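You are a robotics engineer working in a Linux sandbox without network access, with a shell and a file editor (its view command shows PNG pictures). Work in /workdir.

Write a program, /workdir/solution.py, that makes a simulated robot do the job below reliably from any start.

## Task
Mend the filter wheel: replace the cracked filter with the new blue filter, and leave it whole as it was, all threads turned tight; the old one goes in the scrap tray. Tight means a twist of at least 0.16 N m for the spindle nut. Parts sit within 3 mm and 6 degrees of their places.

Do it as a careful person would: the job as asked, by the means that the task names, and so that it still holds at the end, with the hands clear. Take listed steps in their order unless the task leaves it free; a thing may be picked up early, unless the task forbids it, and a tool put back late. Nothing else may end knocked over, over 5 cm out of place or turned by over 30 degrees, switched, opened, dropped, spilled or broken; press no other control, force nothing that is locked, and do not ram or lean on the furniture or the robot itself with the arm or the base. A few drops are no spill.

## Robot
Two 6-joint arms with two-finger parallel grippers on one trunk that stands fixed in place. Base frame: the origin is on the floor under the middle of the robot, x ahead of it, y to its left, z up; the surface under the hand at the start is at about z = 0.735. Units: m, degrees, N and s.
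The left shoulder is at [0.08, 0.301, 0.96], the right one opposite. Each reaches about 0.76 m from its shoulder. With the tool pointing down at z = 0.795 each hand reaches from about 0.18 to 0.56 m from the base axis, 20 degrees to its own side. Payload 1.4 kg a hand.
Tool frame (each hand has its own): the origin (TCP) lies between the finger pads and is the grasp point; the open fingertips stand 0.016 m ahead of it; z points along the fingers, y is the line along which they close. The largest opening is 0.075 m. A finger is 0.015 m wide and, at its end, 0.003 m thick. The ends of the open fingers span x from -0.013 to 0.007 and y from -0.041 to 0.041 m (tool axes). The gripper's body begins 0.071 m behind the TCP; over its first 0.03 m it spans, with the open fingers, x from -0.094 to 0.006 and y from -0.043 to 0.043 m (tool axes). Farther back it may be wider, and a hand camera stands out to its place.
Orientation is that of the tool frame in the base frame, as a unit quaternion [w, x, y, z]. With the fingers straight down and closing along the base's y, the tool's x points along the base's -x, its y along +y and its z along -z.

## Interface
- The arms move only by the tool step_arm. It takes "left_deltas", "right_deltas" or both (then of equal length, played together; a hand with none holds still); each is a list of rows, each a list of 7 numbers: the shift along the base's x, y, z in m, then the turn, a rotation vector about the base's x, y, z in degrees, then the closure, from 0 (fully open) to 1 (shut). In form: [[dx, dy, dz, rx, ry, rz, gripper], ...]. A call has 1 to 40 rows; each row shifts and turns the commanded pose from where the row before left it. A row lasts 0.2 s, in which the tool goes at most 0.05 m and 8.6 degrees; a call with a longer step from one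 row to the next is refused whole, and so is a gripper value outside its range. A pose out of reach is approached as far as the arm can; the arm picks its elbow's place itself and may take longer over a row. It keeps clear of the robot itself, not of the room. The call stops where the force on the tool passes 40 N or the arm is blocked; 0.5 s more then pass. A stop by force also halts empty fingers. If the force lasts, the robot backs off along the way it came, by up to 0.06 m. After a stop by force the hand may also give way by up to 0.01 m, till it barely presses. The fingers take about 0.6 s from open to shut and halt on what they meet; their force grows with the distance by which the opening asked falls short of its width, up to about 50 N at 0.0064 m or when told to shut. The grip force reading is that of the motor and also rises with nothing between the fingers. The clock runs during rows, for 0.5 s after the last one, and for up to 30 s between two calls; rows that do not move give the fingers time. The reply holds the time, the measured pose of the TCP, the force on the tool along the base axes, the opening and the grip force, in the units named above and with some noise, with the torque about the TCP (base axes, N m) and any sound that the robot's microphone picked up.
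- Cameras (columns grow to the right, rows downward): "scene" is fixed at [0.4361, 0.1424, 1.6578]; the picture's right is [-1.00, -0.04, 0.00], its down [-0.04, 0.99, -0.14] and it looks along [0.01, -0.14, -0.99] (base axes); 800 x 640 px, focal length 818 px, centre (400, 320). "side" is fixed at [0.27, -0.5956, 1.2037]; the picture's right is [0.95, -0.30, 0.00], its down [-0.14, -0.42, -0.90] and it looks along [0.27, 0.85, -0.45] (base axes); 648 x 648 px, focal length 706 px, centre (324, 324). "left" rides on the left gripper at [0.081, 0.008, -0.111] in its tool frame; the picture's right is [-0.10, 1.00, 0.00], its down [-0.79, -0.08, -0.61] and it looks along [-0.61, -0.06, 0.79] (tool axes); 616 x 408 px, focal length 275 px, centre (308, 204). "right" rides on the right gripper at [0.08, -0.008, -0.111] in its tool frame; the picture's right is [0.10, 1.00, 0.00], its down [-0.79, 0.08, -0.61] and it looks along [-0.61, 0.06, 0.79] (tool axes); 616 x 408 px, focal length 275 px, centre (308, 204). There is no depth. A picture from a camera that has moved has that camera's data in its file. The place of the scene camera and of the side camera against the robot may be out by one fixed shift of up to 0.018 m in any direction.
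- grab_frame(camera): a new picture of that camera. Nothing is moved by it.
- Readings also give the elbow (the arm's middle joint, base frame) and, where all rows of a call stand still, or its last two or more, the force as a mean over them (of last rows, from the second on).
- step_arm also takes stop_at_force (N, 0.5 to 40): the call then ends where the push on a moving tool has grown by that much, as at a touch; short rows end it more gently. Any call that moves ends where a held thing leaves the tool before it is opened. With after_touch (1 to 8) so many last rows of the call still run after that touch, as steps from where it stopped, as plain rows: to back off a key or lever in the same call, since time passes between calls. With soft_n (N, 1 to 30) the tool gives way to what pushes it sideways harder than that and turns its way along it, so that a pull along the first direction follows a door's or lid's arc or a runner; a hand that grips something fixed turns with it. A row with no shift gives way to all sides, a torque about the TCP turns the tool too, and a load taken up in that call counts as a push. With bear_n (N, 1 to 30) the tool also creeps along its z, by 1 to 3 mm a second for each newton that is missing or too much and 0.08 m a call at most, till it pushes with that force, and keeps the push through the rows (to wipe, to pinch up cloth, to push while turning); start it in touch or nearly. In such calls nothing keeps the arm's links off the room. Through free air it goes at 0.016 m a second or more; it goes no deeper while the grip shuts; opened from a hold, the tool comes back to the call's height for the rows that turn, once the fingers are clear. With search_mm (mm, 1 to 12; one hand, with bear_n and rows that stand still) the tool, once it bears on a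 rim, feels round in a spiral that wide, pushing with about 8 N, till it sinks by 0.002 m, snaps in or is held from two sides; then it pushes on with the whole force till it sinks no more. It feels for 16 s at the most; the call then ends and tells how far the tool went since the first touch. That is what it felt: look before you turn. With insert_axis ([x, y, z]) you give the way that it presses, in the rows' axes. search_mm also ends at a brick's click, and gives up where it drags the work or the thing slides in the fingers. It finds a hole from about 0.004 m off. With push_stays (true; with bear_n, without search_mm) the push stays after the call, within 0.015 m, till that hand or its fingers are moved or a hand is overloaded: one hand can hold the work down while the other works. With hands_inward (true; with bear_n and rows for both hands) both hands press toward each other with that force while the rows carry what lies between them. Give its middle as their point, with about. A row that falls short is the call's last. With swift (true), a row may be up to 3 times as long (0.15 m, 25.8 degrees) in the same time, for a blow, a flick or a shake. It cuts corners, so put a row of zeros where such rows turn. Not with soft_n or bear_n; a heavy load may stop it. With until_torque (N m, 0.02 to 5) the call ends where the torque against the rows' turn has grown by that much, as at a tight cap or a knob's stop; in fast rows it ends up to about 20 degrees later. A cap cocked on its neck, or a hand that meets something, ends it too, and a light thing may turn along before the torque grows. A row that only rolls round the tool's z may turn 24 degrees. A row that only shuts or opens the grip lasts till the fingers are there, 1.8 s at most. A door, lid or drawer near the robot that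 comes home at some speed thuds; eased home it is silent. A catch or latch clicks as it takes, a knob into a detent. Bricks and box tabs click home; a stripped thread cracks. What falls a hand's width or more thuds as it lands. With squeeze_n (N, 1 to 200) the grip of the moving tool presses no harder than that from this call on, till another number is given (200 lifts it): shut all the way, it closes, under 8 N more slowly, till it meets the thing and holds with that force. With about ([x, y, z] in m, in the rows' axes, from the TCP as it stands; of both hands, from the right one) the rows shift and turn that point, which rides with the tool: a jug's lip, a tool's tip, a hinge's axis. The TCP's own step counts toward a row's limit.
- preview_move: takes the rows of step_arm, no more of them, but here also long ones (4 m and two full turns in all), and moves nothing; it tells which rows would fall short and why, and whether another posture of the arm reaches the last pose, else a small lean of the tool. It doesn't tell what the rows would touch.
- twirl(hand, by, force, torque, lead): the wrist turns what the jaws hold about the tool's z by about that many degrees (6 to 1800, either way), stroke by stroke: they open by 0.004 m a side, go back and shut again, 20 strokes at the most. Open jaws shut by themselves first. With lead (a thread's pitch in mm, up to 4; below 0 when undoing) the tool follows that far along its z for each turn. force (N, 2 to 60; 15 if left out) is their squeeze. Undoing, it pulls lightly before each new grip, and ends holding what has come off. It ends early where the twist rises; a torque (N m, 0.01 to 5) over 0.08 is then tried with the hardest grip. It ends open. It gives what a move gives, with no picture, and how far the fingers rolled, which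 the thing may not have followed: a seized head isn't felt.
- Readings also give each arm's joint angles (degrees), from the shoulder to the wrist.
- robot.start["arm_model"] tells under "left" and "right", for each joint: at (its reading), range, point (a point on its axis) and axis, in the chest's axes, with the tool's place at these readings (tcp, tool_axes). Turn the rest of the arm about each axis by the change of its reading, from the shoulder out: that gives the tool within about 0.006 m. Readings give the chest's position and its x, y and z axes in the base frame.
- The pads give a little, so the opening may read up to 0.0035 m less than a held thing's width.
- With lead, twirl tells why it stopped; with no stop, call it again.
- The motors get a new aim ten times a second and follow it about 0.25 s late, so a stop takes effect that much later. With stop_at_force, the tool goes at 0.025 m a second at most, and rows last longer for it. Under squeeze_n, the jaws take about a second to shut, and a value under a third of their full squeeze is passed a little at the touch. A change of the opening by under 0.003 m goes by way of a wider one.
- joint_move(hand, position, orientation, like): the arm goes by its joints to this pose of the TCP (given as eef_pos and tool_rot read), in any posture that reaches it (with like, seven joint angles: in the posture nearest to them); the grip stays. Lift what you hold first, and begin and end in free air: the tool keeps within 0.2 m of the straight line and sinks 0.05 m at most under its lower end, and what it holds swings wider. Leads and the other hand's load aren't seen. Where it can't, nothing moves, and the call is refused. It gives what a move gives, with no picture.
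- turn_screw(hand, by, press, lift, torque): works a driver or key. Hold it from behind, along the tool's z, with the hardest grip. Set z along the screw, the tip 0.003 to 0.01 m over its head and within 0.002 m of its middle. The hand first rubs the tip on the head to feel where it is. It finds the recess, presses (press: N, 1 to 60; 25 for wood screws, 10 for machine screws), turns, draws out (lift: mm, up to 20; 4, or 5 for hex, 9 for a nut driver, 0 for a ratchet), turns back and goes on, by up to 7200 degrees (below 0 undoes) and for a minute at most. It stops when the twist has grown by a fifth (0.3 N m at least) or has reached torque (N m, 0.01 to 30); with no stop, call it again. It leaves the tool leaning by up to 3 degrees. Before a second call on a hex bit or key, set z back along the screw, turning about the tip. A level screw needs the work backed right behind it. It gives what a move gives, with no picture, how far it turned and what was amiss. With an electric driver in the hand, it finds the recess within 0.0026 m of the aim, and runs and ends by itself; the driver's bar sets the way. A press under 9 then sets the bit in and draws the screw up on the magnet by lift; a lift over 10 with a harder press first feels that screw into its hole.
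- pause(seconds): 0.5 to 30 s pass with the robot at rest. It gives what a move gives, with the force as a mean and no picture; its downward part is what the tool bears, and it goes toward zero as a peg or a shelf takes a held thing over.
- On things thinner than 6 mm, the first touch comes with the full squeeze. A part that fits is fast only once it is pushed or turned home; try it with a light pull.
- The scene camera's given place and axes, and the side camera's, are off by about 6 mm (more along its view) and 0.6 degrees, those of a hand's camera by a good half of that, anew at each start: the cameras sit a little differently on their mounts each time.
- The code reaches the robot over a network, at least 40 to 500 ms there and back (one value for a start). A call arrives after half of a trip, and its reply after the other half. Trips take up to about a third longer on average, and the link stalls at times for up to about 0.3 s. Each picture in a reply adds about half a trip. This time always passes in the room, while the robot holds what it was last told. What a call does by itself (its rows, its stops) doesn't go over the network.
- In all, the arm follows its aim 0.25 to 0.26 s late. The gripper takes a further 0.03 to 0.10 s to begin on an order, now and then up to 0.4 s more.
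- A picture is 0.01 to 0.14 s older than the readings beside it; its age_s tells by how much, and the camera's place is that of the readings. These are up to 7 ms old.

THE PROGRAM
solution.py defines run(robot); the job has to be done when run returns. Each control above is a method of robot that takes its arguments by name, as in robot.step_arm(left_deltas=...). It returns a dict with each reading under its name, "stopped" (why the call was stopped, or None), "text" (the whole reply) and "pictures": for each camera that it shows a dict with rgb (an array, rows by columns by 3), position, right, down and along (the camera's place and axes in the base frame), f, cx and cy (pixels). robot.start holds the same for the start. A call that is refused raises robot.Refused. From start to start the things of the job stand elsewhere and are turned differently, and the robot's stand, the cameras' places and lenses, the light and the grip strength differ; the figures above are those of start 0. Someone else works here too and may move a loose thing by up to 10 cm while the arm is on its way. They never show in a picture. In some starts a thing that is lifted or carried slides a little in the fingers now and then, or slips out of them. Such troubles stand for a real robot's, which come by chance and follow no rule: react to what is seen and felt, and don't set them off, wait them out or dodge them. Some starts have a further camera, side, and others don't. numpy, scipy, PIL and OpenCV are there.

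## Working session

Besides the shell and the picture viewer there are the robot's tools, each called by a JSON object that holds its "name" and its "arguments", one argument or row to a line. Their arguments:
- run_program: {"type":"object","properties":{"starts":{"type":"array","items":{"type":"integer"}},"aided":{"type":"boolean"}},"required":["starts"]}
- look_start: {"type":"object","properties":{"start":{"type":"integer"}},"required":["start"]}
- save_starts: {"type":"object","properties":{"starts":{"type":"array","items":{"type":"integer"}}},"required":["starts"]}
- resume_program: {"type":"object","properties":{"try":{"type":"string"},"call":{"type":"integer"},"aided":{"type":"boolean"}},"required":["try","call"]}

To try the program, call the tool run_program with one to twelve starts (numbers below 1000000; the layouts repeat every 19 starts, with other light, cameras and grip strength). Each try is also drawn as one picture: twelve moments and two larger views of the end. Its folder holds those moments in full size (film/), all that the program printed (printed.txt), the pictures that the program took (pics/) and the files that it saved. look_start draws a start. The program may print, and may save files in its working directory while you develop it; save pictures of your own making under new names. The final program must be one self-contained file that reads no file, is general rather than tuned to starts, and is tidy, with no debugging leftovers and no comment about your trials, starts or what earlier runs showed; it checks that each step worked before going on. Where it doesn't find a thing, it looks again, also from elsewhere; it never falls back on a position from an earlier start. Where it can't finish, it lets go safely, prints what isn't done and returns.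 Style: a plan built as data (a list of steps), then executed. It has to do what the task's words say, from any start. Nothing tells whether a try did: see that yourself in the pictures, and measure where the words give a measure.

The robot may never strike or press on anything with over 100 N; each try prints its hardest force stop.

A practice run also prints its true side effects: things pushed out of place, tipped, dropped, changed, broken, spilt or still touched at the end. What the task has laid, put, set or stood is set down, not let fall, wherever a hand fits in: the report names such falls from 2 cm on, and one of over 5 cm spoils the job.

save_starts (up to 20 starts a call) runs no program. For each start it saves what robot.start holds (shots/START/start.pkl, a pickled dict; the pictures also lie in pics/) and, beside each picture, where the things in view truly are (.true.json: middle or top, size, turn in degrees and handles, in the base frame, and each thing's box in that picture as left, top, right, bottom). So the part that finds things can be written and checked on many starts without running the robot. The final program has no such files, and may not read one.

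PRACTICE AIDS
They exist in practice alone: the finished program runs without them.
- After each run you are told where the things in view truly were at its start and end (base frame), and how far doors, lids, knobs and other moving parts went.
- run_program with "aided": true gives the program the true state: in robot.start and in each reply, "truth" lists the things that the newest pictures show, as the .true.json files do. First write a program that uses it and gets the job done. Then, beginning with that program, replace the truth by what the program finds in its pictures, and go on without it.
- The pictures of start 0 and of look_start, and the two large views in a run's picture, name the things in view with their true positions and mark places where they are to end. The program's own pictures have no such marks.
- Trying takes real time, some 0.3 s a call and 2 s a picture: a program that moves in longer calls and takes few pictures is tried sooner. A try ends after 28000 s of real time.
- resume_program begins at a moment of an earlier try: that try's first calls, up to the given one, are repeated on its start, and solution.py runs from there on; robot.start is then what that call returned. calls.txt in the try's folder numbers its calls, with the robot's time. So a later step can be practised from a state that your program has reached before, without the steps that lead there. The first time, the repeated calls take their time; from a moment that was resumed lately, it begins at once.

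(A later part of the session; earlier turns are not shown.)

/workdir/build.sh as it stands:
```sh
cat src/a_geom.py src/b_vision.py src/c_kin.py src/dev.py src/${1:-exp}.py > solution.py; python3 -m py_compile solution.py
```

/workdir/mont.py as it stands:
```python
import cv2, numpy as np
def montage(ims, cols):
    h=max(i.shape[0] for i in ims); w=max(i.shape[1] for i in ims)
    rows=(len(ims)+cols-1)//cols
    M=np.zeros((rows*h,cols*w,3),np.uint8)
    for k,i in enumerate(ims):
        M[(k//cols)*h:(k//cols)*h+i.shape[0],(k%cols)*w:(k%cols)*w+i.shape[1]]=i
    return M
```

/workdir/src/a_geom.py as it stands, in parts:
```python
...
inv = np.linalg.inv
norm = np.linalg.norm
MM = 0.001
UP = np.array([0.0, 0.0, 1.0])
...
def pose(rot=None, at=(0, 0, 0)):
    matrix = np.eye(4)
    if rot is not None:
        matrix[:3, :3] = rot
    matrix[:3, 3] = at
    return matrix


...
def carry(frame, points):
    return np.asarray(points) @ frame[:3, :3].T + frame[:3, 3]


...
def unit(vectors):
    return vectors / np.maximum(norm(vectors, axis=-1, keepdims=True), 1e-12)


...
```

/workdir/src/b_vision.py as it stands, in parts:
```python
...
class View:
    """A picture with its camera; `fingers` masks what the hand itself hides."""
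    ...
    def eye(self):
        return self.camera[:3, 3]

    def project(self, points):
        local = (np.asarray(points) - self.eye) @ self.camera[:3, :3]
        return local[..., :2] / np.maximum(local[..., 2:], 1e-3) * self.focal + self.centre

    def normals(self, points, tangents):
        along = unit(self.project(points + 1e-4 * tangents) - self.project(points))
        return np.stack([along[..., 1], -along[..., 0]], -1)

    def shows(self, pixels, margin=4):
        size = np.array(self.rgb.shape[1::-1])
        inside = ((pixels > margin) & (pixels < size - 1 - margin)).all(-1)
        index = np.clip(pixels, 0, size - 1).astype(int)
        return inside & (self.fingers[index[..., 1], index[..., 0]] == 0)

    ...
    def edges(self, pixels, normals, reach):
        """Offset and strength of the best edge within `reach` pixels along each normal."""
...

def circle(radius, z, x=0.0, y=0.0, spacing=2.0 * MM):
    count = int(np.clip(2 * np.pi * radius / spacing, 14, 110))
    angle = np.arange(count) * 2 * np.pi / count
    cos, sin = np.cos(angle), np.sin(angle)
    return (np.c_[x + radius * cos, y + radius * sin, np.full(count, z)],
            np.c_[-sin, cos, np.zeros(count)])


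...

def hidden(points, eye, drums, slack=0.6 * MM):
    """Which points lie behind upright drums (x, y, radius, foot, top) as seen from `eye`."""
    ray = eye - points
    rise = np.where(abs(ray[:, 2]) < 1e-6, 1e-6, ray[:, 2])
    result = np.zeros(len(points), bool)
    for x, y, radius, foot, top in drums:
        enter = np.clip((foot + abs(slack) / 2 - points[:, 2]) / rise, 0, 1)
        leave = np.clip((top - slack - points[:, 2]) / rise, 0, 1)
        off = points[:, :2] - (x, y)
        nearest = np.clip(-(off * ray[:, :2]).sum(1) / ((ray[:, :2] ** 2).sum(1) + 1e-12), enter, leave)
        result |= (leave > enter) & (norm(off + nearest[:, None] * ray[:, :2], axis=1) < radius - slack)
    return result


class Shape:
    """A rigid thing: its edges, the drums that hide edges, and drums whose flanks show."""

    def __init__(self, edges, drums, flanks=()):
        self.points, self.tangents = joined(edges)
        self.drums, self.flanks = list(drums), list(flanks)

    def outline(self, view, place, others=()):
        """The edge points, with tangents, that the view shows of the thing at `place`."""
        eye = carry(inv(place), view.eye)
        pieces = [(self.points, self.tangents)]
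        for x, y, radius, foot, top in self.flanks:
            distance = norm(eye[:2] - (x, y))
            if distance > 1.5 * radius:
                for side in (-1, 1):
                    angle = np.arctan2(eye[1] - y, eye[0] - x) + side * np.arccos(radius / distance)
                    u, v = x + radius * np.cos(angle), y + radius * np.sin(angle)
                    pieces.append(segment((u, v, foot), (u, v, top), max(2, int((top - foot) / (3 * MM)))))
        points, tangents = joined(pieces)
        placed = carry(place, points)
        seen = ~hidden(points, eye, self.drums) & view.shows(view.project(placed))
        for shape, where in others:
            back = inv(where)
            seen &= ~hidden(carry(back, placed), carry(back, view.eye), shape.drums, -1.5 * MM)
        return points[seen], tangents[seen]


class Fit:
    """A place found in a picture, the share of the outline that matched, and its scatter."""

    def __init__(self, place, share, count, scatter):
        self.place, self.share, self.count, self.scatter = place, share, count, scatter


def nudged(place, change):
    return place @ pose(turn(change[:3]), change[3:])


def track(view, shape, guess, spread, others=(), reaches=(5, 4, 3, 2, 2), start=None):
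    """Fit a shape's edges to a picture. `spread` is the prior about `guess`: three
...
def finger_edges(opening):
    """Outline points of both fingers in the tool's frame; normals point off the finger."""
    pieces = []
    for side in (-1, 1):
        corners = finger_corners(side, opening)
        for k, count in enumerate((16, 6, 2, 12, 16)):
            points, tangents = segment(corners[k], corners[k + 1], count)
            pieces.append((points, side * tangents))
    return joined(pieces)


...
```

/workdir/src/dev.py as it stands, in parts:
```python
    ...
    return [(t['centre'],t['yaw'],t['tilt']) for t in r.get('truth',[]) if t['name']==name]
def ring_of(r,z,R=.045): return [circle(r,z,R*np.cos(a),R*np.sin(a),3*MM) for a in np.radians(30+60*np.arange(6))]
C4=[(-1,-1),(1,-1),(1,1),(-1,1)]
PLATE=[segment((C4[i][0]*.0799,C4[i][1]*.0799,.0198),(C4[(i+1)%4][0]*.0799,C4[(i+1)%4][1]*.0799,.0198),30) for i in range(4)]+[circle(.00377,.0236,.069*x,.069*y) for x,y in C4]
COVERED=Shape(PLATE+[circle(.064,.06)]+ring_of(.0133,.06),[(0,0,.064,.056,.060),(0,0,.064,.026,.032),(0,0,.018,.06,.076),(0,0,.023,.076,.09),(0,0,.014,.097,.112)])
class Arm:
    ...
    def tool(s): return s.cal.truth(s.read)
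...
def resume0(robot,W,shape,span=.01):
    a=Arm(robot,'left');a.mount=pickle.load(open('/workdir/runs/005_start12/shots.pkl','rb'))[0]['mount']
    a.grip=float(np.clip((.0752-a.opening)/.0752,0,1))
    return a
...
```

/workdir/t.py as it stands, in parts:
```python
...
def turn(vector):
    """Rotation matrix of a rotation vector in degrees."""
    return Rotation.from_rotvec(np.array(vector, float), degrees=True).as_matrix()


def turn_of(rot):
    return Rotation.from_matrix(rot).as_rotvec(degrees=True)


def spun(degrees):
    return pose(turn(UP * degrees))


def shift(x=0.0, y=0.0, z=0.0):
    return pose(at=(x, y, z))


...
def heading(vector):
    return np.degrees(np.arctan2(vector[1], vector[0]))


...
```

View /workdir/v/a.png

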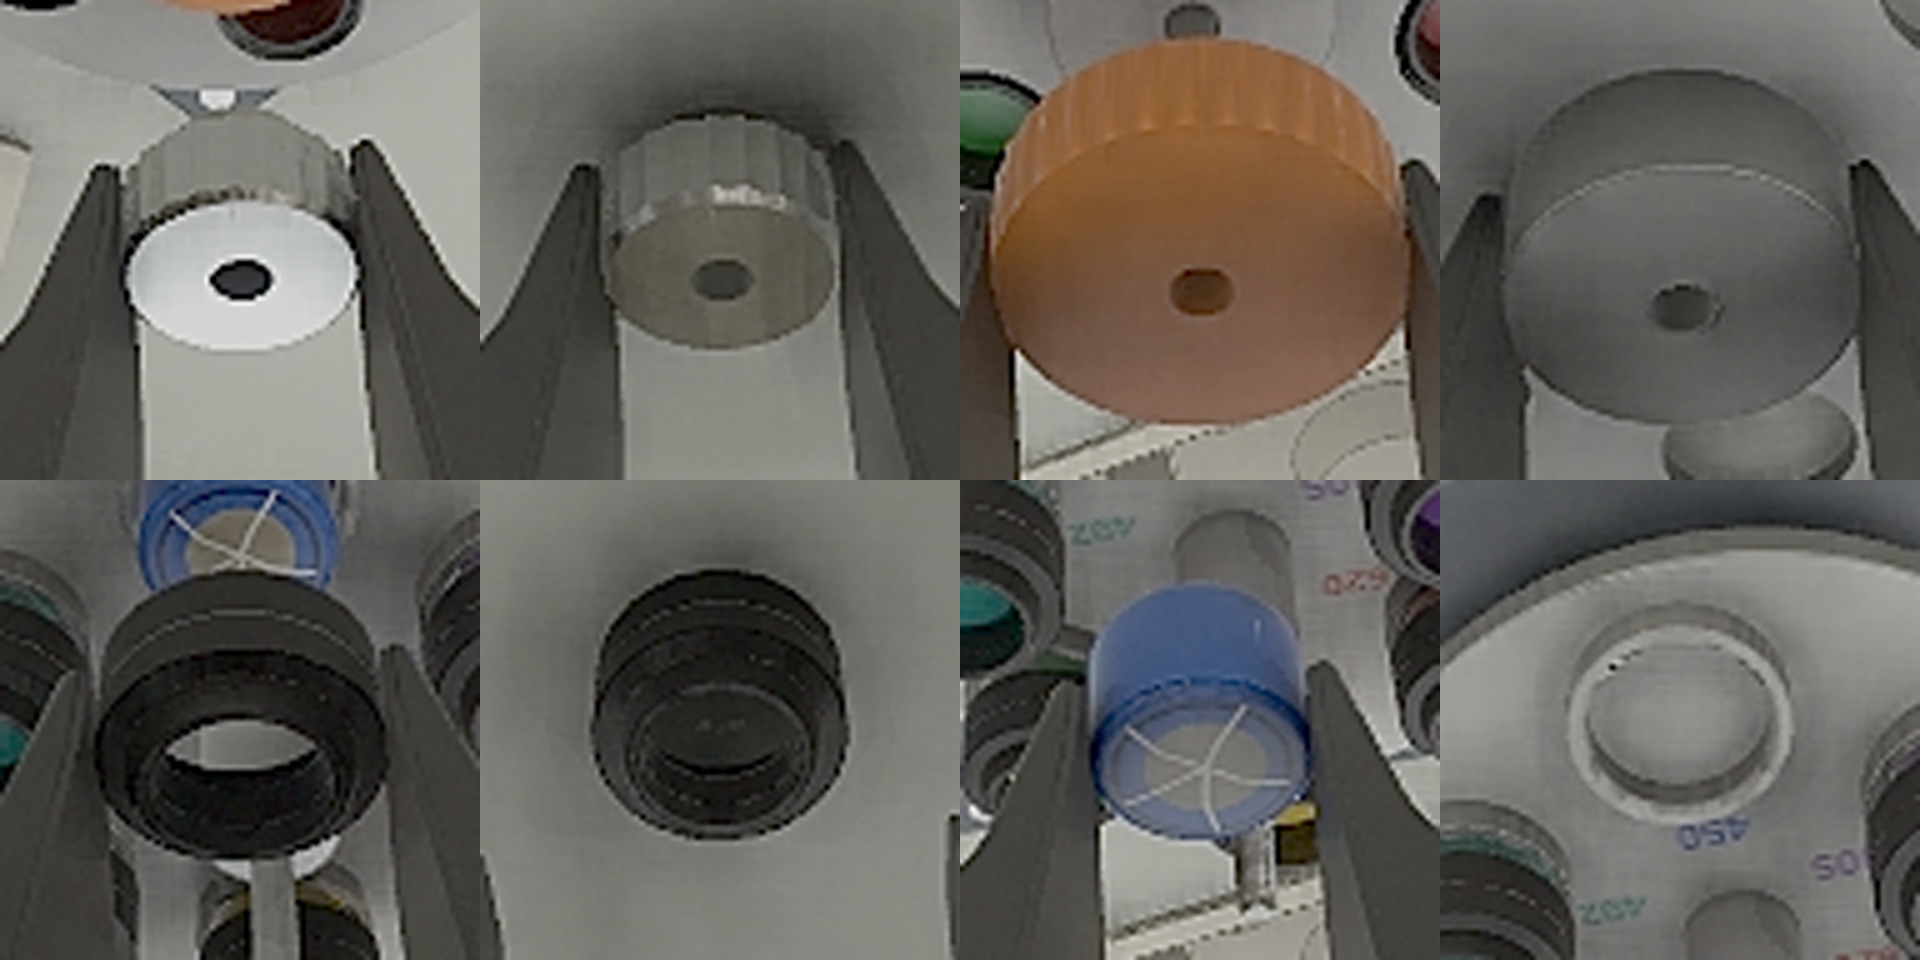

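```bash
cd /workdir && python3 - <<'EOF'
s=open('src/b_vision.py').read()
old=s[s.index('def circle('):s.index('def hidden(')]
new='''NEAR, FAR = 1, -1


def circle(radius, z, only=0, at=(0.0, 0.0), spacing=2.0 * MM):
    """Points, tangents and sides of a level edge; `only` keeps its NEAR or FAR half."""
    count = int(np.clip(2 * np.pi * radius / spacing, 14, 110))
    angle = np.arange(count) * 2 * np.pi / count
    cos, sin = np.cos(angle), np.sin(angle)
    return (np.c_[at[0] + radius * cos, at[1] + radius * sin, np.full(count, z)],
            np.c_[-sin, cos, np.zeros(count)], np.full(count, only))


def segment(start, end, count, only=0):
    start, end = np.array(start, float), np.array(end, float)
    share = (np.arange(count)[:, None] + 0.5) / count
    return start + share * (end - start), np.tile(unit(end - start), (count, 1)), np.full(count, only)


def joined(pieces):
    return tuple(np.concatenate(part) for part in zip(*pieces))


'''
s=s.replace(old,new)
old=s[s.index('class Shape:'):s.index('class Fit:')]
new='''class Shape:
    """A rigid thing: its edges, the drums that hide edges, and drums whose flanks show."""

    def __init__(self, edges, drums, flanks=()):
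        self.edges, self.drums, self.flanks = list(edges), list(drums), list(flanks)

    def __add__(self, other):
        return Shape(self.edges + other.edges, self.drums + other.drums, self.flanks + other.flanks)

    def contour(self, eye):
        """All edge points and tangents, and which of them face an eye in the shape's frame."""
        pieces = list(self.edges)
        for x, y, radius, foot, top in self.flanks:
            distance = norm(eye[:2] - (x, y))
            if distance > 1.5 * radius:
                for side in (-1, 1):
                    angle = np.arctan2(eye[1] - y, eye[0] - x) + side * np.arccos(radius / distance)
                    u, v = x + radius * np.cos(angle), y + radius * np.sin(angle)
                    pieces.append(segment((u, v, foot), (u, v, top), max(2, int((top - foot) / (2.6 * MM)))))
        points, tangents, only = joined(pieces)
        facing = only * (np.cross(tangents, UP) * (eye - points)).sum(1) >= 0
        return points, tangents, facing & ~hidden(points, eye, self.drums)

    def seen(self, view, place, others=()):
        points, tangents, seen = self.contour(carry(inv(place), view.eye))
        placed = carry(place, points)
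        seen &= view.shows(view.project(placed))
        for shape, where in others:
            back = inv(where)
            seen &= ~hidden(carry(back, placed), carry(back, view.eye), shape.drums, -1.5 * MM)
        return points, tangents, seen

    def outline(self, view, place, others=()):
        """The edge points, with tangents, that the view shows of the thing at `place`."""
        points, tangents, seen = self.seen(view, place, others)
        return points[seen], tangents[seen]


'''
s=s.replace(old,new)
s=s.replace("            points, tangents = segment(corners[k], corners[k + 1], count)","            points, tangents, _ = segment(corners[k], corners[k + 1], count)")
open('src/b_vision.py','w').write(s)
d=open('src/dev.py').read()
d=d.replace("circle(r,z,R*np.cos(a),R*np.sin(a),3*MM)","circle(r,z,0,(R*np.cos(a),R*np.sin(a)),3*MM)").replace("circle(.00377,.0236,.069*x,.069*y)","circle(.00377,.0236,0,(.069*x,.069*y))")
open('src/dev.py','w').write(d)
EOF
cat > lib.py <<'EOF'
import pickle,glob,sys,os
exec(open('/workdir/src/a_geom.py').read());exec(open('/workdir/src/b_vision.py').read());exec(open('/workdir/src/c_kin.py').read())
from mont import montage
np.set_printoptions(precision=2,suppress=True,linewidth=200)
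def shots(run): return pickle.load(open(sorted(glob.glob('/workdir/runs/'+run+'*'))[0]+'/shots.pkl','rb'))
def view_of(s):
    g=s['given'];c=s['centre']+.5
    rgb=s['rgb'] if isinstance(s['rgb'],np.ndarray) else cv2.imdecode(np.frombuffer(s['rgb'],np.uint8),1)
    v=View(dict(right=g[:3,0],down=g[:3,1],along=g[:3,2],position=g[:3,3],rgb=rgb,f=s['f'],cx=c[0],cy=c[1]),s['camera']);v.fingers=s['fingers'] if isinstance(s['fingers'],np.ndarray) else cv2.imdecode(np.frombuffer(s['fingers'],np.uint8),0);v.tool=s.get('tool');return v
def draw(v,sets,box=None,z=3,label=''):
    x0,y0,x1,y1=box or (0,0,*v.rgb.shape[1::-1]);x0,y0=max(0,int(x0)),max(0,int(y0))
    i=v.rgb[y0:int(y1),x0:int(x1),::-1];i=(255*(i/255.)**0.7).astype(np.uint8);i=cv2.resize(i,None,fx=z,fy=z,interpolation=cv2.INTER_CUBIC)
    for P,col in zip(sets,[(0,255,0),(0,255,255),(255,0,255),(0,0,255)]*9):
        for u in P: cv2.circle(i,tuple(np.round((u-[x0,y0]+.5)*z-.5).astype(int).tolist()),1,col,-1)
    cv2.putText(i,label,(4,18),0,.6,(0,255,255),2);return i
def adjust(build,P,prior,obs,rounds=(3,3,2,2,2,2),verbose=True):
    """P: dict mm; prior: dict sigma mm (default 1); obs: list of dict(v,place,spread,others,kind)"""
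    names=list(P);P0=dict(P);P=dict(P)
    for o in obs:o['guess']=o['place'].copy()
    for reach in rounds:
        H=np.diag([prior.get(n,1.)**-2. for n in names]);g=H@np.array([P[n]-P0[n] for n in names])
        for o in obs:
            v=o['v'];mk=lambda Q:build({k:x*MM for k,x in Q.items()},o.get('kind'))
            sh=mk(P);f=track(v,sh,o['guess'],o['spread'],o.get('others',()),reaches=(reach,reach,2),start=o['place']);o['place']=pl=f.place;o['fit']=f;o['shape']=sh
            pts,tg,seen=sh.seen(v,pl,o.get('others',()));pts,tg=pts[seen],tg[seen];eye=carry(inv(pl),v.eye)
            U=v.project(carry(pl,pts));N=v.normals(carry(pl,pts),tg@pl[:3,:3].T);off,st=v.edges(U,N,reach)
            w=np.clip((st-3)/12,0,1)/(1+(off/(.2*reach))**2)/.4**2
            A=[]
            for n in names:
                q=mk({**P,n:P[n]+1e-4}).contour(eye)[0]
                A.append(((v.project(carry(pl,q[seen]))-U)*N).sum(1)/1e-4 if len(q)==len(seen) else 0*off)
            A=np.array(A).T
            B=np.array([((v.project(carry(nudged(pl,p),pts))-U)*N).sum(1)/p.sum() for p in np.diag([1e-3]*3+[1e-6]*3)]).T
            BB=inv(B.T@(w[:,None]*B)+np.diag(np.array(o['spread'],float)**-2));AB=A.T@(w[:,None]*B)
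            H+=A.T@(w[:,None]*A)-AB@BB@AB.T;g+=A.T@(w*-off)
        d=-np.linalg.solve(H,g)
        for n,x in zip(names,d):P[n]+=x
    if verbose:
        print(' '.join(f"{n}={P[n]:.2f}({s:.2f})" for n,s in zip(names,np.sqrt(np.diag(inv(H))))));print('shares',np.array([o['fit'].share for o in obs]))
    return P
def sheet(obs,half=None,z=3,cols=4):
    ims=[]
    for o in obs:
        U=o['v'].project(carry(o['place'],o['shape'].outline(o['v'],o['place'],o.get('others',()))[0]));c=(U.max(0)+U.min(0))/2
        ims.append(draw(o['v'],[U],(c[0]-half,c[1]-half,c[0]+half,c[1]+half),z,f"{o['fit'].share:.2f}"))
    cv2.imwrite('/workdir/v/a.png',montage(ims,cols))
EOF
cat > fit1.py <<'EOF'
from lib import *
C4=[(-1,-1),(1,-1),(1,1),(-1,1)]
SL=[(.045*np.cos(a),.045*np.sin(a)) for a in np.radians(270+60*np.arange(6))]
def square(h,z,only): return [segment((C4[i][0]*h,C4[i][1]*h,z),(C4[(i+1)%4][0]*h,C4[(i+1)%4][1]*h,z),30,only) for i in range(4)]
def ring(p,at,z):
    return Shape([circle(p['rb'],z+p['rbz'],NEAR,at),circle(p['rs'],z+p['rsz'],FAR,at),circle(p['rn'],z+p['rnz'],FAR,at)],[(*at,.016,z,z+.013),(*at,.0125,z+.013,z+.017)],[(*at,p['rf'],z+.001,z+.012)])
def build(p,kind):
    s=Shape(square(p['ph'],p['pz'],FAR)+square(p['pbh'],p['pbz'],NEAR)+[circle(p['sr'],p['sz'],0,(p['so']*x,p['so']*y)) for x,y in C4]+[circle(p['wr'],p['wz'],FAR),circle(p['wbr'],p['wbz'],NEAR)],[(0,0,.0645,.026,.032)])
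    if kind=='bare':
        s+=Shape([circle(p['postr'],p['postz'])],[(0,0,.009,.032,.056),(0,0,.004,.056,.103),(*SL[0],.018,.032,.06)])
        for at in SL[1:]: s+=ring(p,at,.043)+Shape([],[(*at,.015,.032,.038)])
    else:
        s+=Shape([circle(p['cr'],p['cz'],FAR),circle(p['cbr'],p['cbz'],NEAR)]+[circle(p['hr'],p['hz'],0,at,3*MM) for at in SL],[(0,0,.064,.056,.060),(0,0,.018,.06,.076),(0,0,.023,.076,.09),(0,0,.014,.09,.112)]+[(*at,.017,.032,.056) for at in SL])
    return s
P=dict(ph=79.9,pz=19.8,pbh=80,pbz=0,sr=3.77,sz=23.6,so=69,wr=64,wz=32,wbr=64,wbz=26,postr=9,postz=56,rb=16,rbz=0,rs=16,rsz=13,rn=12.5,rnz=17,rf=16,cr=64,cz=60,cbr=64,cbz=56,hr=13.3,hz=60)
obs=[]
def add(run,idx,kind,held=None):
    S=shots(run)
    for k in idx:
        v=view_of(S[k]);o=dict(v=v,place=S[k]['W'].copy(),spread=[1,1,1,.003,.003,.003],kind=kind)
        if held:o['others']=[(Shape([],[(0,0,held,-.03,.0)]),pose(None,v.tool[:3,3]))]
        obs.append(o)
if __name__=='__main__':
    add('010',[20,21,22,23,24],'bare');add('011',[0,2,11,12,13,14,16],'bare');add('011',[4,6,20,21,22,23,24],'bare',.018)
    add('010',[5,6,7,8],'c');add('009',[4,5,6,7],'c');add('008',[0,1,2,3,4,5],'c')
    P=adjust(build,P,dict(hz=.01,so=.01,wbz=3,pbz=2,wr=2,wbr=2),obs,(4,4,3,3,2,2,2))
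    sheet([obs[i] for i in(1,4,6,8,14,19,22,28)],120,2)
EOF
time python3 fit1.py
```

```text
ph=79.80(0.03) pz=20.46(0.07) pbh=79.24(0.06) pbz=1.91(0.18) sr=3.80(0.01) sz=23.37(0.04) so=69.07(0.01) wr=66.00(0.02) wz=31.60(0.07) wbr=66.01(0.02) wbz=30.83(0.08) postr=9.74(0.02) postz=55.36(0.05) rb=15.78(0.02) rbz=0.02(0.06) rs=15.76(0.02) rsz=12.64(0.06) rn=15.74(0.02) rnz=12.67(0.06) rf=15.70(0.02) cr=64.09(0.02) cz=59.81(0.05) cbr=63.60(0.03) cbz=54.49(0.15) hr=13.36(0.01) hz=60.00(0.01)
shares [0.98 0.93 0.94 0.91 0.93 0.93 0.89 0.94 0.89 0.89 0.91 0.89 0.93 0.89 0.9  0.94 0.93 0.87 0.92 0.95 0.96 0.93 0.9  0.96 0.93 0.94 0.92 0.95 0.95 0.96 0.97 0.93 0.93]
real	0m22.363s
user	0m22.164s
sys	0m0.220s
```

View /workdir/v/a.png

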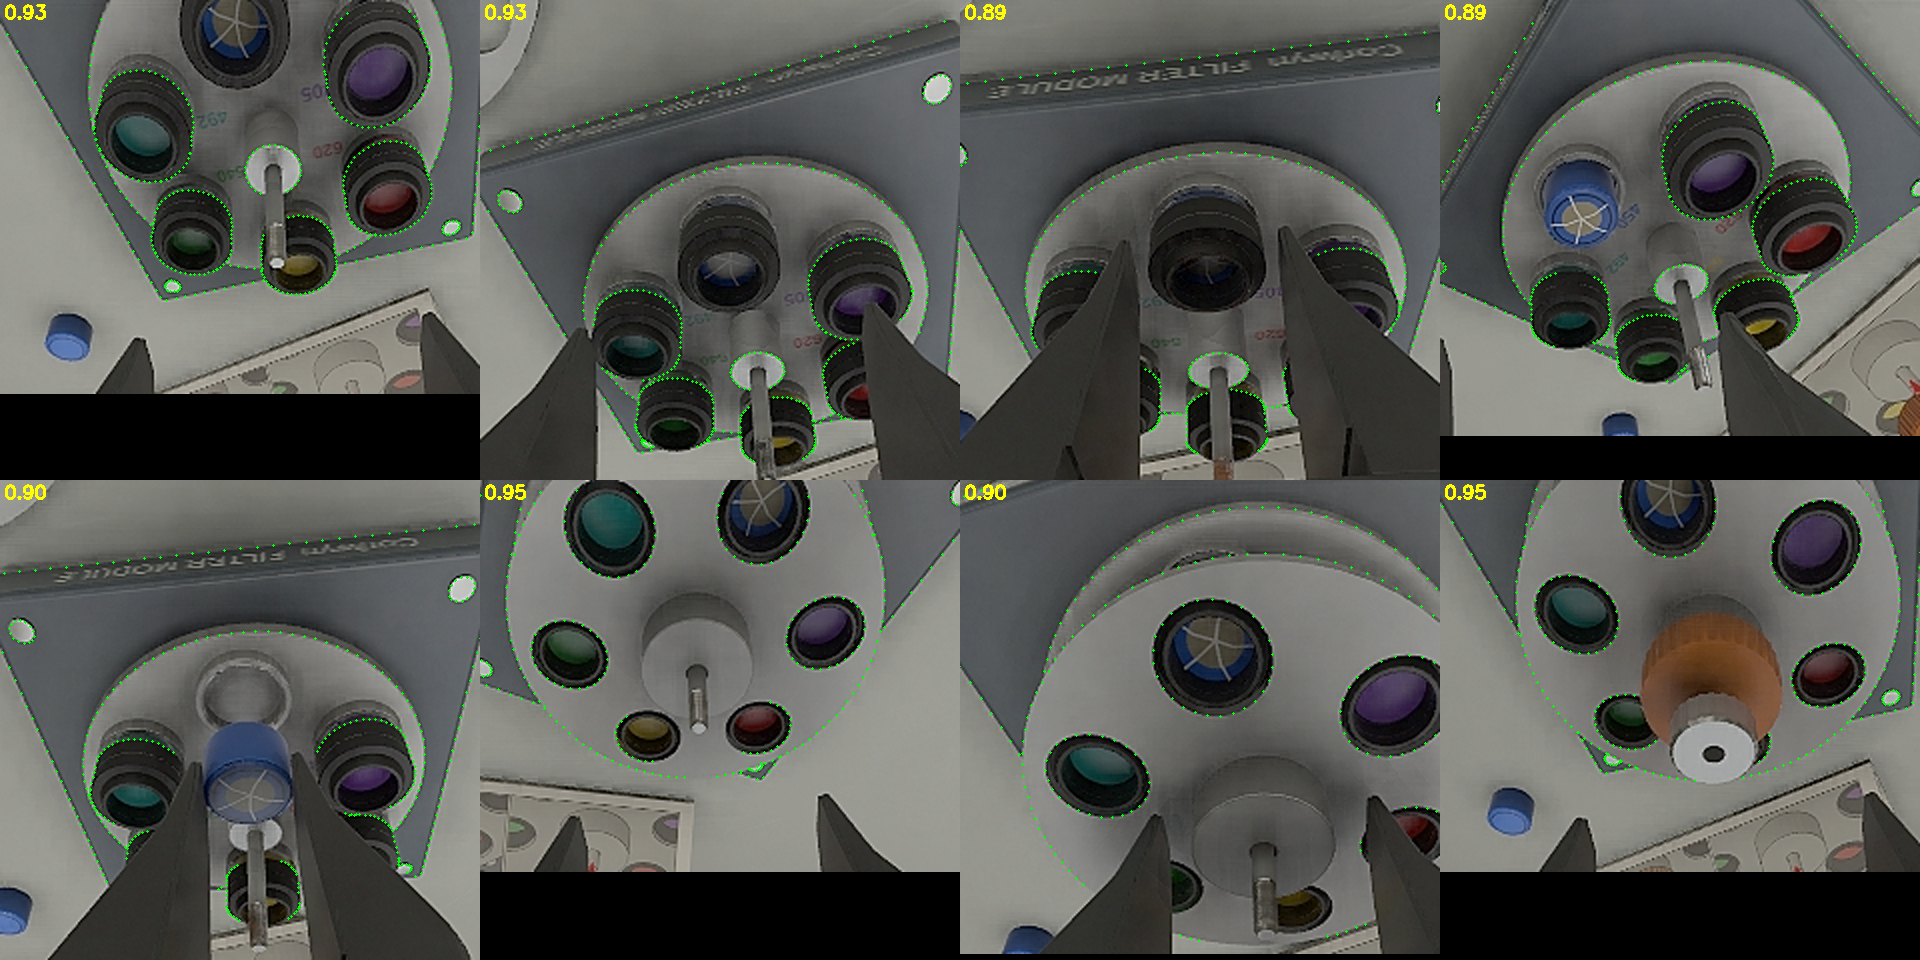

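```bash
cd /workdir && cat > fit2.py <<'EOF'
from lib import *
import fit1
SL=fit1.SL
PM=dict(ph=79.8,pz=20.46,pbh=79.24,pbz=1.9,sr=3.8,sz=23.37,so=69.07,wr=66,wz=31.6,wbr=66,wbz=30.83,postr=9.74,postz=55.36,rb=15.78,rbz=0,rs=15.76,rsz=12.64,rn=15.76,rnz=12.64,rf=15.7,cr=64.09,cz=59.81,cbr=63.6,cbz=54.5,hr=13.36,hz=60)
def anchored(s,kind,held=None):
    v=view_of(s);W=s['W'];o=[(Shape([],[(0,0,held,-.03,.0)]),pose(None,v.tool[:3,3]))] if held else ()
    f=track(v,fit1.build({k:x*MM for k,x in PM.items()},kind),W,[1,1,1,.003,.003,.003],o);v.camera=W@inv(f.place)@v.camera;return v
ON=[.2,.2,.01,.0003,.0003,.0002];FREE=[1,1,.01,.003,.003,.003]
def ob(run,k,kind,z,xy=(0,0)):
    s=shots(run)[k];return dict(v=anchored(s,kind),place=s['W']@shift(*xy,z),spread=ON)
def hand(run,k,dz,yaw,lean,back=.002):
    s=shots(run)[k];v=view_of(s);t=v.tool;y=heading(np.cross(t[:3,1],UP))
    return dict(v=v,place=pose(None,t[:3,3]+turn(UP*y)@(back,0,-dz)),spread=FREE)
def parked(run,k,p): return dict(v=view_of(shots(run)[k]),place=pose(None,(*p,.735)),spread=[.3,.3,.01,.004,.004,.002])
which=sys.argv[1]
if which=='nut':
    def build(p,k): return Shape([circle(p['tr'],p['tz'],0,spacing=1.5*MM),circle(p['br'],p['bz'],NEAR,spacing=1.5*MM),circle(p['hr'],p['tz2'])],[(0,0,.012,0,.018)],[(0,0,p['fr'],.002,.016)])
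    P=dict(tr=12,tz=18,br=12.5,bz=.5,hr=3,tz2=18,fr=12.8)
    obs=[ob('008',k,'c',.09) for k in(1,2,3)]+[hand('009',k,.022,0,0) for k in(0,1,2)]+[parked('009',3,(.36,.331))]+[parked('010',k,(.36,.331)) for k in(1,2,3)]
    obs=obs[3:]+[ob('008',k,'c',.0957) for k in(17,18,19)]
if which=='pulley':
    def build(p,k): return Shape([circle(p['tr'],p['tz'],FAR),circle(p['nr'],p['nz'],NEAR),circle(p['br'],p['bz'],NEAR)]+([circle(p['hr'],p['tz2'])] if k else []),[(0,0,.0215,0,.014)],[(0,0,p['fr'],.001,.013)])
    P=dict(tr=22,tz=14,nr=22,nz=14,br=22,bz=0,hr=3.3,tz2=14,fr=22)
    obs=[ob('009',k,'c',.076) for k in(4,5,6,7)]+[dict(hand('009',k,.019,0,0),kind=1) for k in(11,12)]+[dict(hand('010',k,.019,0,0),kind=1) for k in(0,1)]+[dict(parked('010',k,(.398,.388)),kind=1) for k in(3,4)]
if which=='ring':
    def build(p,k): return Shape([circle(p['br'],p['bz'],NEAR),circle(p['sr'],p['sz'],FAR),circle(p['nr'],p['nz'],FAR)],[(0,0,.0155,0,.0127),(0,0,.0125,.012,.017)],[(0,0,p['fr'],.001,.012)])
    P=dict(br=15.8,bz=0,sr=15.8,sz=12.6,nr=12.5,nz=17,fr=15.8)
    obs=[ob('011',k,'bare',.043,SL[0]) for k in(0,2)]+[ob('010',k,'bare',.043,SL[0]) for k in(23,24)]+[hand('011',k,.020,0,0,.0015) for k in(6,7,8)]+[parked('011',k,(.308,.378)) for k in(9,10)]
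if which=='filter':
    def build(p,k): return Shape([circle(p['br'],p['bz'],NEAR,spacing=1.5*MM),circle(p['tr'],p['tz'],FAR,spacing=1.5*MM)],[(0,0,.012,0,.0175)],[(0,0,p['fr'],.001,.016)])
    P=dict(br=12.3,bz=0,tr=12.3,tz=17.5,fr=12.4)
    obs=[dict(ob('011',k,'bare',.032,SL[0]),others=[(Shape([],[(*SL[0],.014,.03,.0365)]),shots('011')[0]['W'])]) for k in(11,12,13,16)]+[hand('011',k,.0265,0,0,.001) for k in(19,20,21,22)]+[parked(r,k,(.583,.045)) for r,k in(('010',21),('011',13),('009',7))]
if which=='cover':
    def build(p,k): return Shape([circle(p['cr'],p['cz'],0),circle(p['hubr'],p['hubz']),circle(p['fr'],p['fz'],NEAR),circle(p['br'],p['hubz2'])]+[circle(p['hr'],p['hz'],0,at,2.5*MM) for at in SL],[(0,0,.018,.004,.02)],[(0,0,p['fr'],.005,.019)])
    P=dict(cr=64,cz=4,hubr=18.5,hubz=20,fr=18.6,fz=4,br=3.3,hubz2=20,hr=13.36,hz=4)
    obs=[ob('010',k,'c',.056) for k in(5,6,7,8)]+[dict(o,place=o['place']@spun(y)) for o,y in[(hand('010',k,.023,0,0),-94) for k in(13,15)]+[(parked('010',k,(.33,.124)),-114) for k in(17,18,19)]]
    for o in obs[4:]:o['spread']=[1,1,2,.003,.003,.002]
P=adjust(build,P,dict(hz=.01),obs,(5,4,3,3,2,2,2))
for o in obs: d=inv(o['guess'])@o['place'];print(d[:3,3]*1e3,turn_of(d[:3,:3]),o['fit'].scatter*[1,1,1,1e3,1e3,1e3])
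sheet(obs,*((45,4,5) if which!='cover' else (130,1.8,4)))
EOF
for w in nut pulley ring filter cover; do python3 fit2.py $w; cp v/a.png v/$w.png; done; python3 - <<'EOF'
import cv2,numpy as np
ims=[cv2.imread(f'/workdir/v/{w}.png') for w in('nut','pulley')]
W=max(i.shape[1] for i in ims)
cv2.imwrite('/workdir/v/a.png',np.vstack([np.pad(i,((0,0),(0,W-i.shape[1]),(0,0))) for i in ims]))
EOF
```

```text
tr=22.24(0.05) tz=13.73(0.20) nr=22.31(0.06) nz=14.57(0.23) br=22.23(0.05) bz=0.42(0.22) hr=3.46(0.03) tz2=14.07(0.20) fr=22.56(0.05)
shares [0.93 0.95 0.87 0.79 0.93 0.92 0.91 0.99 0.98 0.93]
[-0.01 -0.04  0.03] [ 0.03  0.04 -0.  ] [0.15 0.16 0.01 0.07 0.1  0.14]
[ 0.01 -0.02 -0.01] [ 0.01  0.   -0.  ] [0.14 0.16 0.01 0.05 0.11 0.14]
[-0.    0.02 -0.01] [0.11 0.02 0.  ] [0.15 0.17 0.01 0.05 0.11 0.13]
[-0.04 -0.01 -0.01] [0.06 0.   0.  ] [0.16 0.17 0.01 0.05 0.11 0.12]
[ 0.07  0.01 -0.42] [ 0.2   0.13 -0.  ] [0.27 0.22 0.01 0.2  0.09 0.21]
[ 0.03 -0.01 -0.38] [0.11 0.13 0.  ] [0.26 0.22 0.01 0.2  0.08 0.21]
[0.12 0.06 0.07] [ 0.17 -0.25 -0.  ] [0.26 0.24 0.01 0.19 0.08 0.2 ]
[0.19 0.09 0.03] [ 0.19 -0.4  -0.  ] [0.27 0.2  0.01 0.19 0.07 0.2 ]
[1.1  2.95 0.37] [ 0.2  -0.15  0.  ] [0.21 0.18 0.01 0.14 0.06 0.2 ]
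[ 1.73  1.86 -1.55] [0.07 0.05 0.  ] [0.26 0.24 0.01 0.18 0.08 0.45]
br=15.76(0.05) bz=-0.21(0.25) sr=15.84(0.05) sz=12.46(0.22) nr=14.63(0.08) nz=16.78(0.27) fr=15.75(0.05)
shares [0.72 0.71 0.73 0.74 0.68 0.77 0.64 0.76 0.85]
[-0.16  0.11  0.04] [ 0.03  0.   -0.  ] [0.19 0.19 0.01 0.05 0.12 0.15]
[-0.21  0.18  0.02] [-0.04 -0.    0.  ] [0.19 0.19 0.01 0.05 0.13 0.14]
[-0.01  0.03 -0.02] [ 0.01 -0.01  0.  ] [0.2  0.19 0.01 0.06 0.11 0.17]
[-0.1   0.14  0.  ] [0.01 0.01 0.  ] [0.2  0.19 0.01 0.05 0.12 0.16]
[ 1.55 -0.16  0.04] [-0.11 -0.03  0.  ] [0.77 0.73 0.01 0.33 0.09 0.33]
[1.4  0.4  0.14] [ 0.08 -0.01 -0.  ] [0.73 0.74 0.01 0.34 0.12 0.36]
[1.26 0.37 0.39] [ 0.23 -0.19  0.  ] [0.76 0.75 0.01 0.35 0.12 0.38]
[2.12 3.02 0.77] [ 0.08 -0.04 -0.  ] [0.27 0.29 0.01 0.2  0.08 0.29]
[1.64 3.69 0.11] [ 0.03 -0.09 -0.  ] [0.28 0.29 0.01 0.25 0.1  0.65]
cr=63.96(0.02) cz=4.03(0.03) hubr=19.03(0.02) hubz=19.72(0.03) fr=18.83(0.04) fz=3.91(0.09) br=3.61(0.03) hubz2=20.07(0.06) hr=13.38(0.01) hz=4.00(0.01)
shares [0.86 0.89 0.9  0.91 0.82 0.84 0.95 0.93 0.97]
[-0.01 -0.05  0.05] [-0.08 -0.07  0.  ] [0.07 0.06 0.01 0.03 0.05 0.08]
[-0.03 -0.12  0.16] [-0.15  0.04  0.  ] [0.06 0.06 0.01 0.02 0.05 0.08]
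[-0.06 -0.1   0.16] [-0.14  0.03  0.  ] [0.06 0.06 0.01 0.02 0.04 0.06]
[-0.06 -0.14  0.09] [-0.18  0.05  0.  ] [0.05 0.05 0.01 0.02 0.03 0.05]
[ 0.04 -0.04  0.08] [-0.52 -0.15  0.13] [0.06 0.06 0.04 0.02 0.04 0.05]
[ 0.04 -0.01  0.08] [-0.46 -0.15  0.15] [0.06 0.06 0.04 0.02 0.04 0.05]
[2.5  0.77 1.32] [-0.05 -0.37 -0.07] [0.06 0.06 0.04 0.02 0.03 0.04]
[2.77 0.83 1.34] [-0.08 -0.36 -0.11] [0.06 0.07 0.04 0.02 0.04 0.06]
[2.54 0.57 1.2 ] [-0.17 -0.29 -0.15] [0.11 0.12 0.05 0.03 0.07 0.15]Traceback (most recent call last):
  File "/workdir/fit2.py", line 19, in <module>
    obs=[ob('008',k,'c',.09) for k in(1,2,3)]+[hand('009',k,.022,0,0) for k in(0,1,2)]+[parked('009',3,(.36,.331))]+[parked('010',k,(.36,.331)) for k in(1,2,3)]
                                               ~~~~^^^^^^^^^^^^^^^^^^
  File "/workdir/fit2.py", line 12, in hand
    s=shots(run)[k];v=view_of(s);t=v.tool;y=heading(np.cross(t[:3,1],UP))
                                                             ~^^^^^^
TypeError: 'NoneType' object is not subscriptable
Traceback (most recent call last):
  File "/workdir/fit2.py", line 38, in <module>
    P=adjust(build,P,dict(hz=.01),obs,(5,4,3,3,2,2,2))
  File "/workdir/lib.py", line 26, in adjust
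    U=v.project(carry(pl,pts));N=v.normals(carry(pl,pts),tg@pl[:3,:3].T);off,st=v.edges(U,N,reach)
                                                                                ~~~~~~~^^^^^^^^^^^
  File "<string>", line 47, in edges
  File "<string>", line 47, in <genexpr>
  File "<string>", line 38, in sample
cv2.error: OpenCV(4.12.0) /io/opencv/modules/imgproc/src/imgwarp.cpp:1703: error: (-215:Assertion failed) !_map1.empty() in function 'remap'
```

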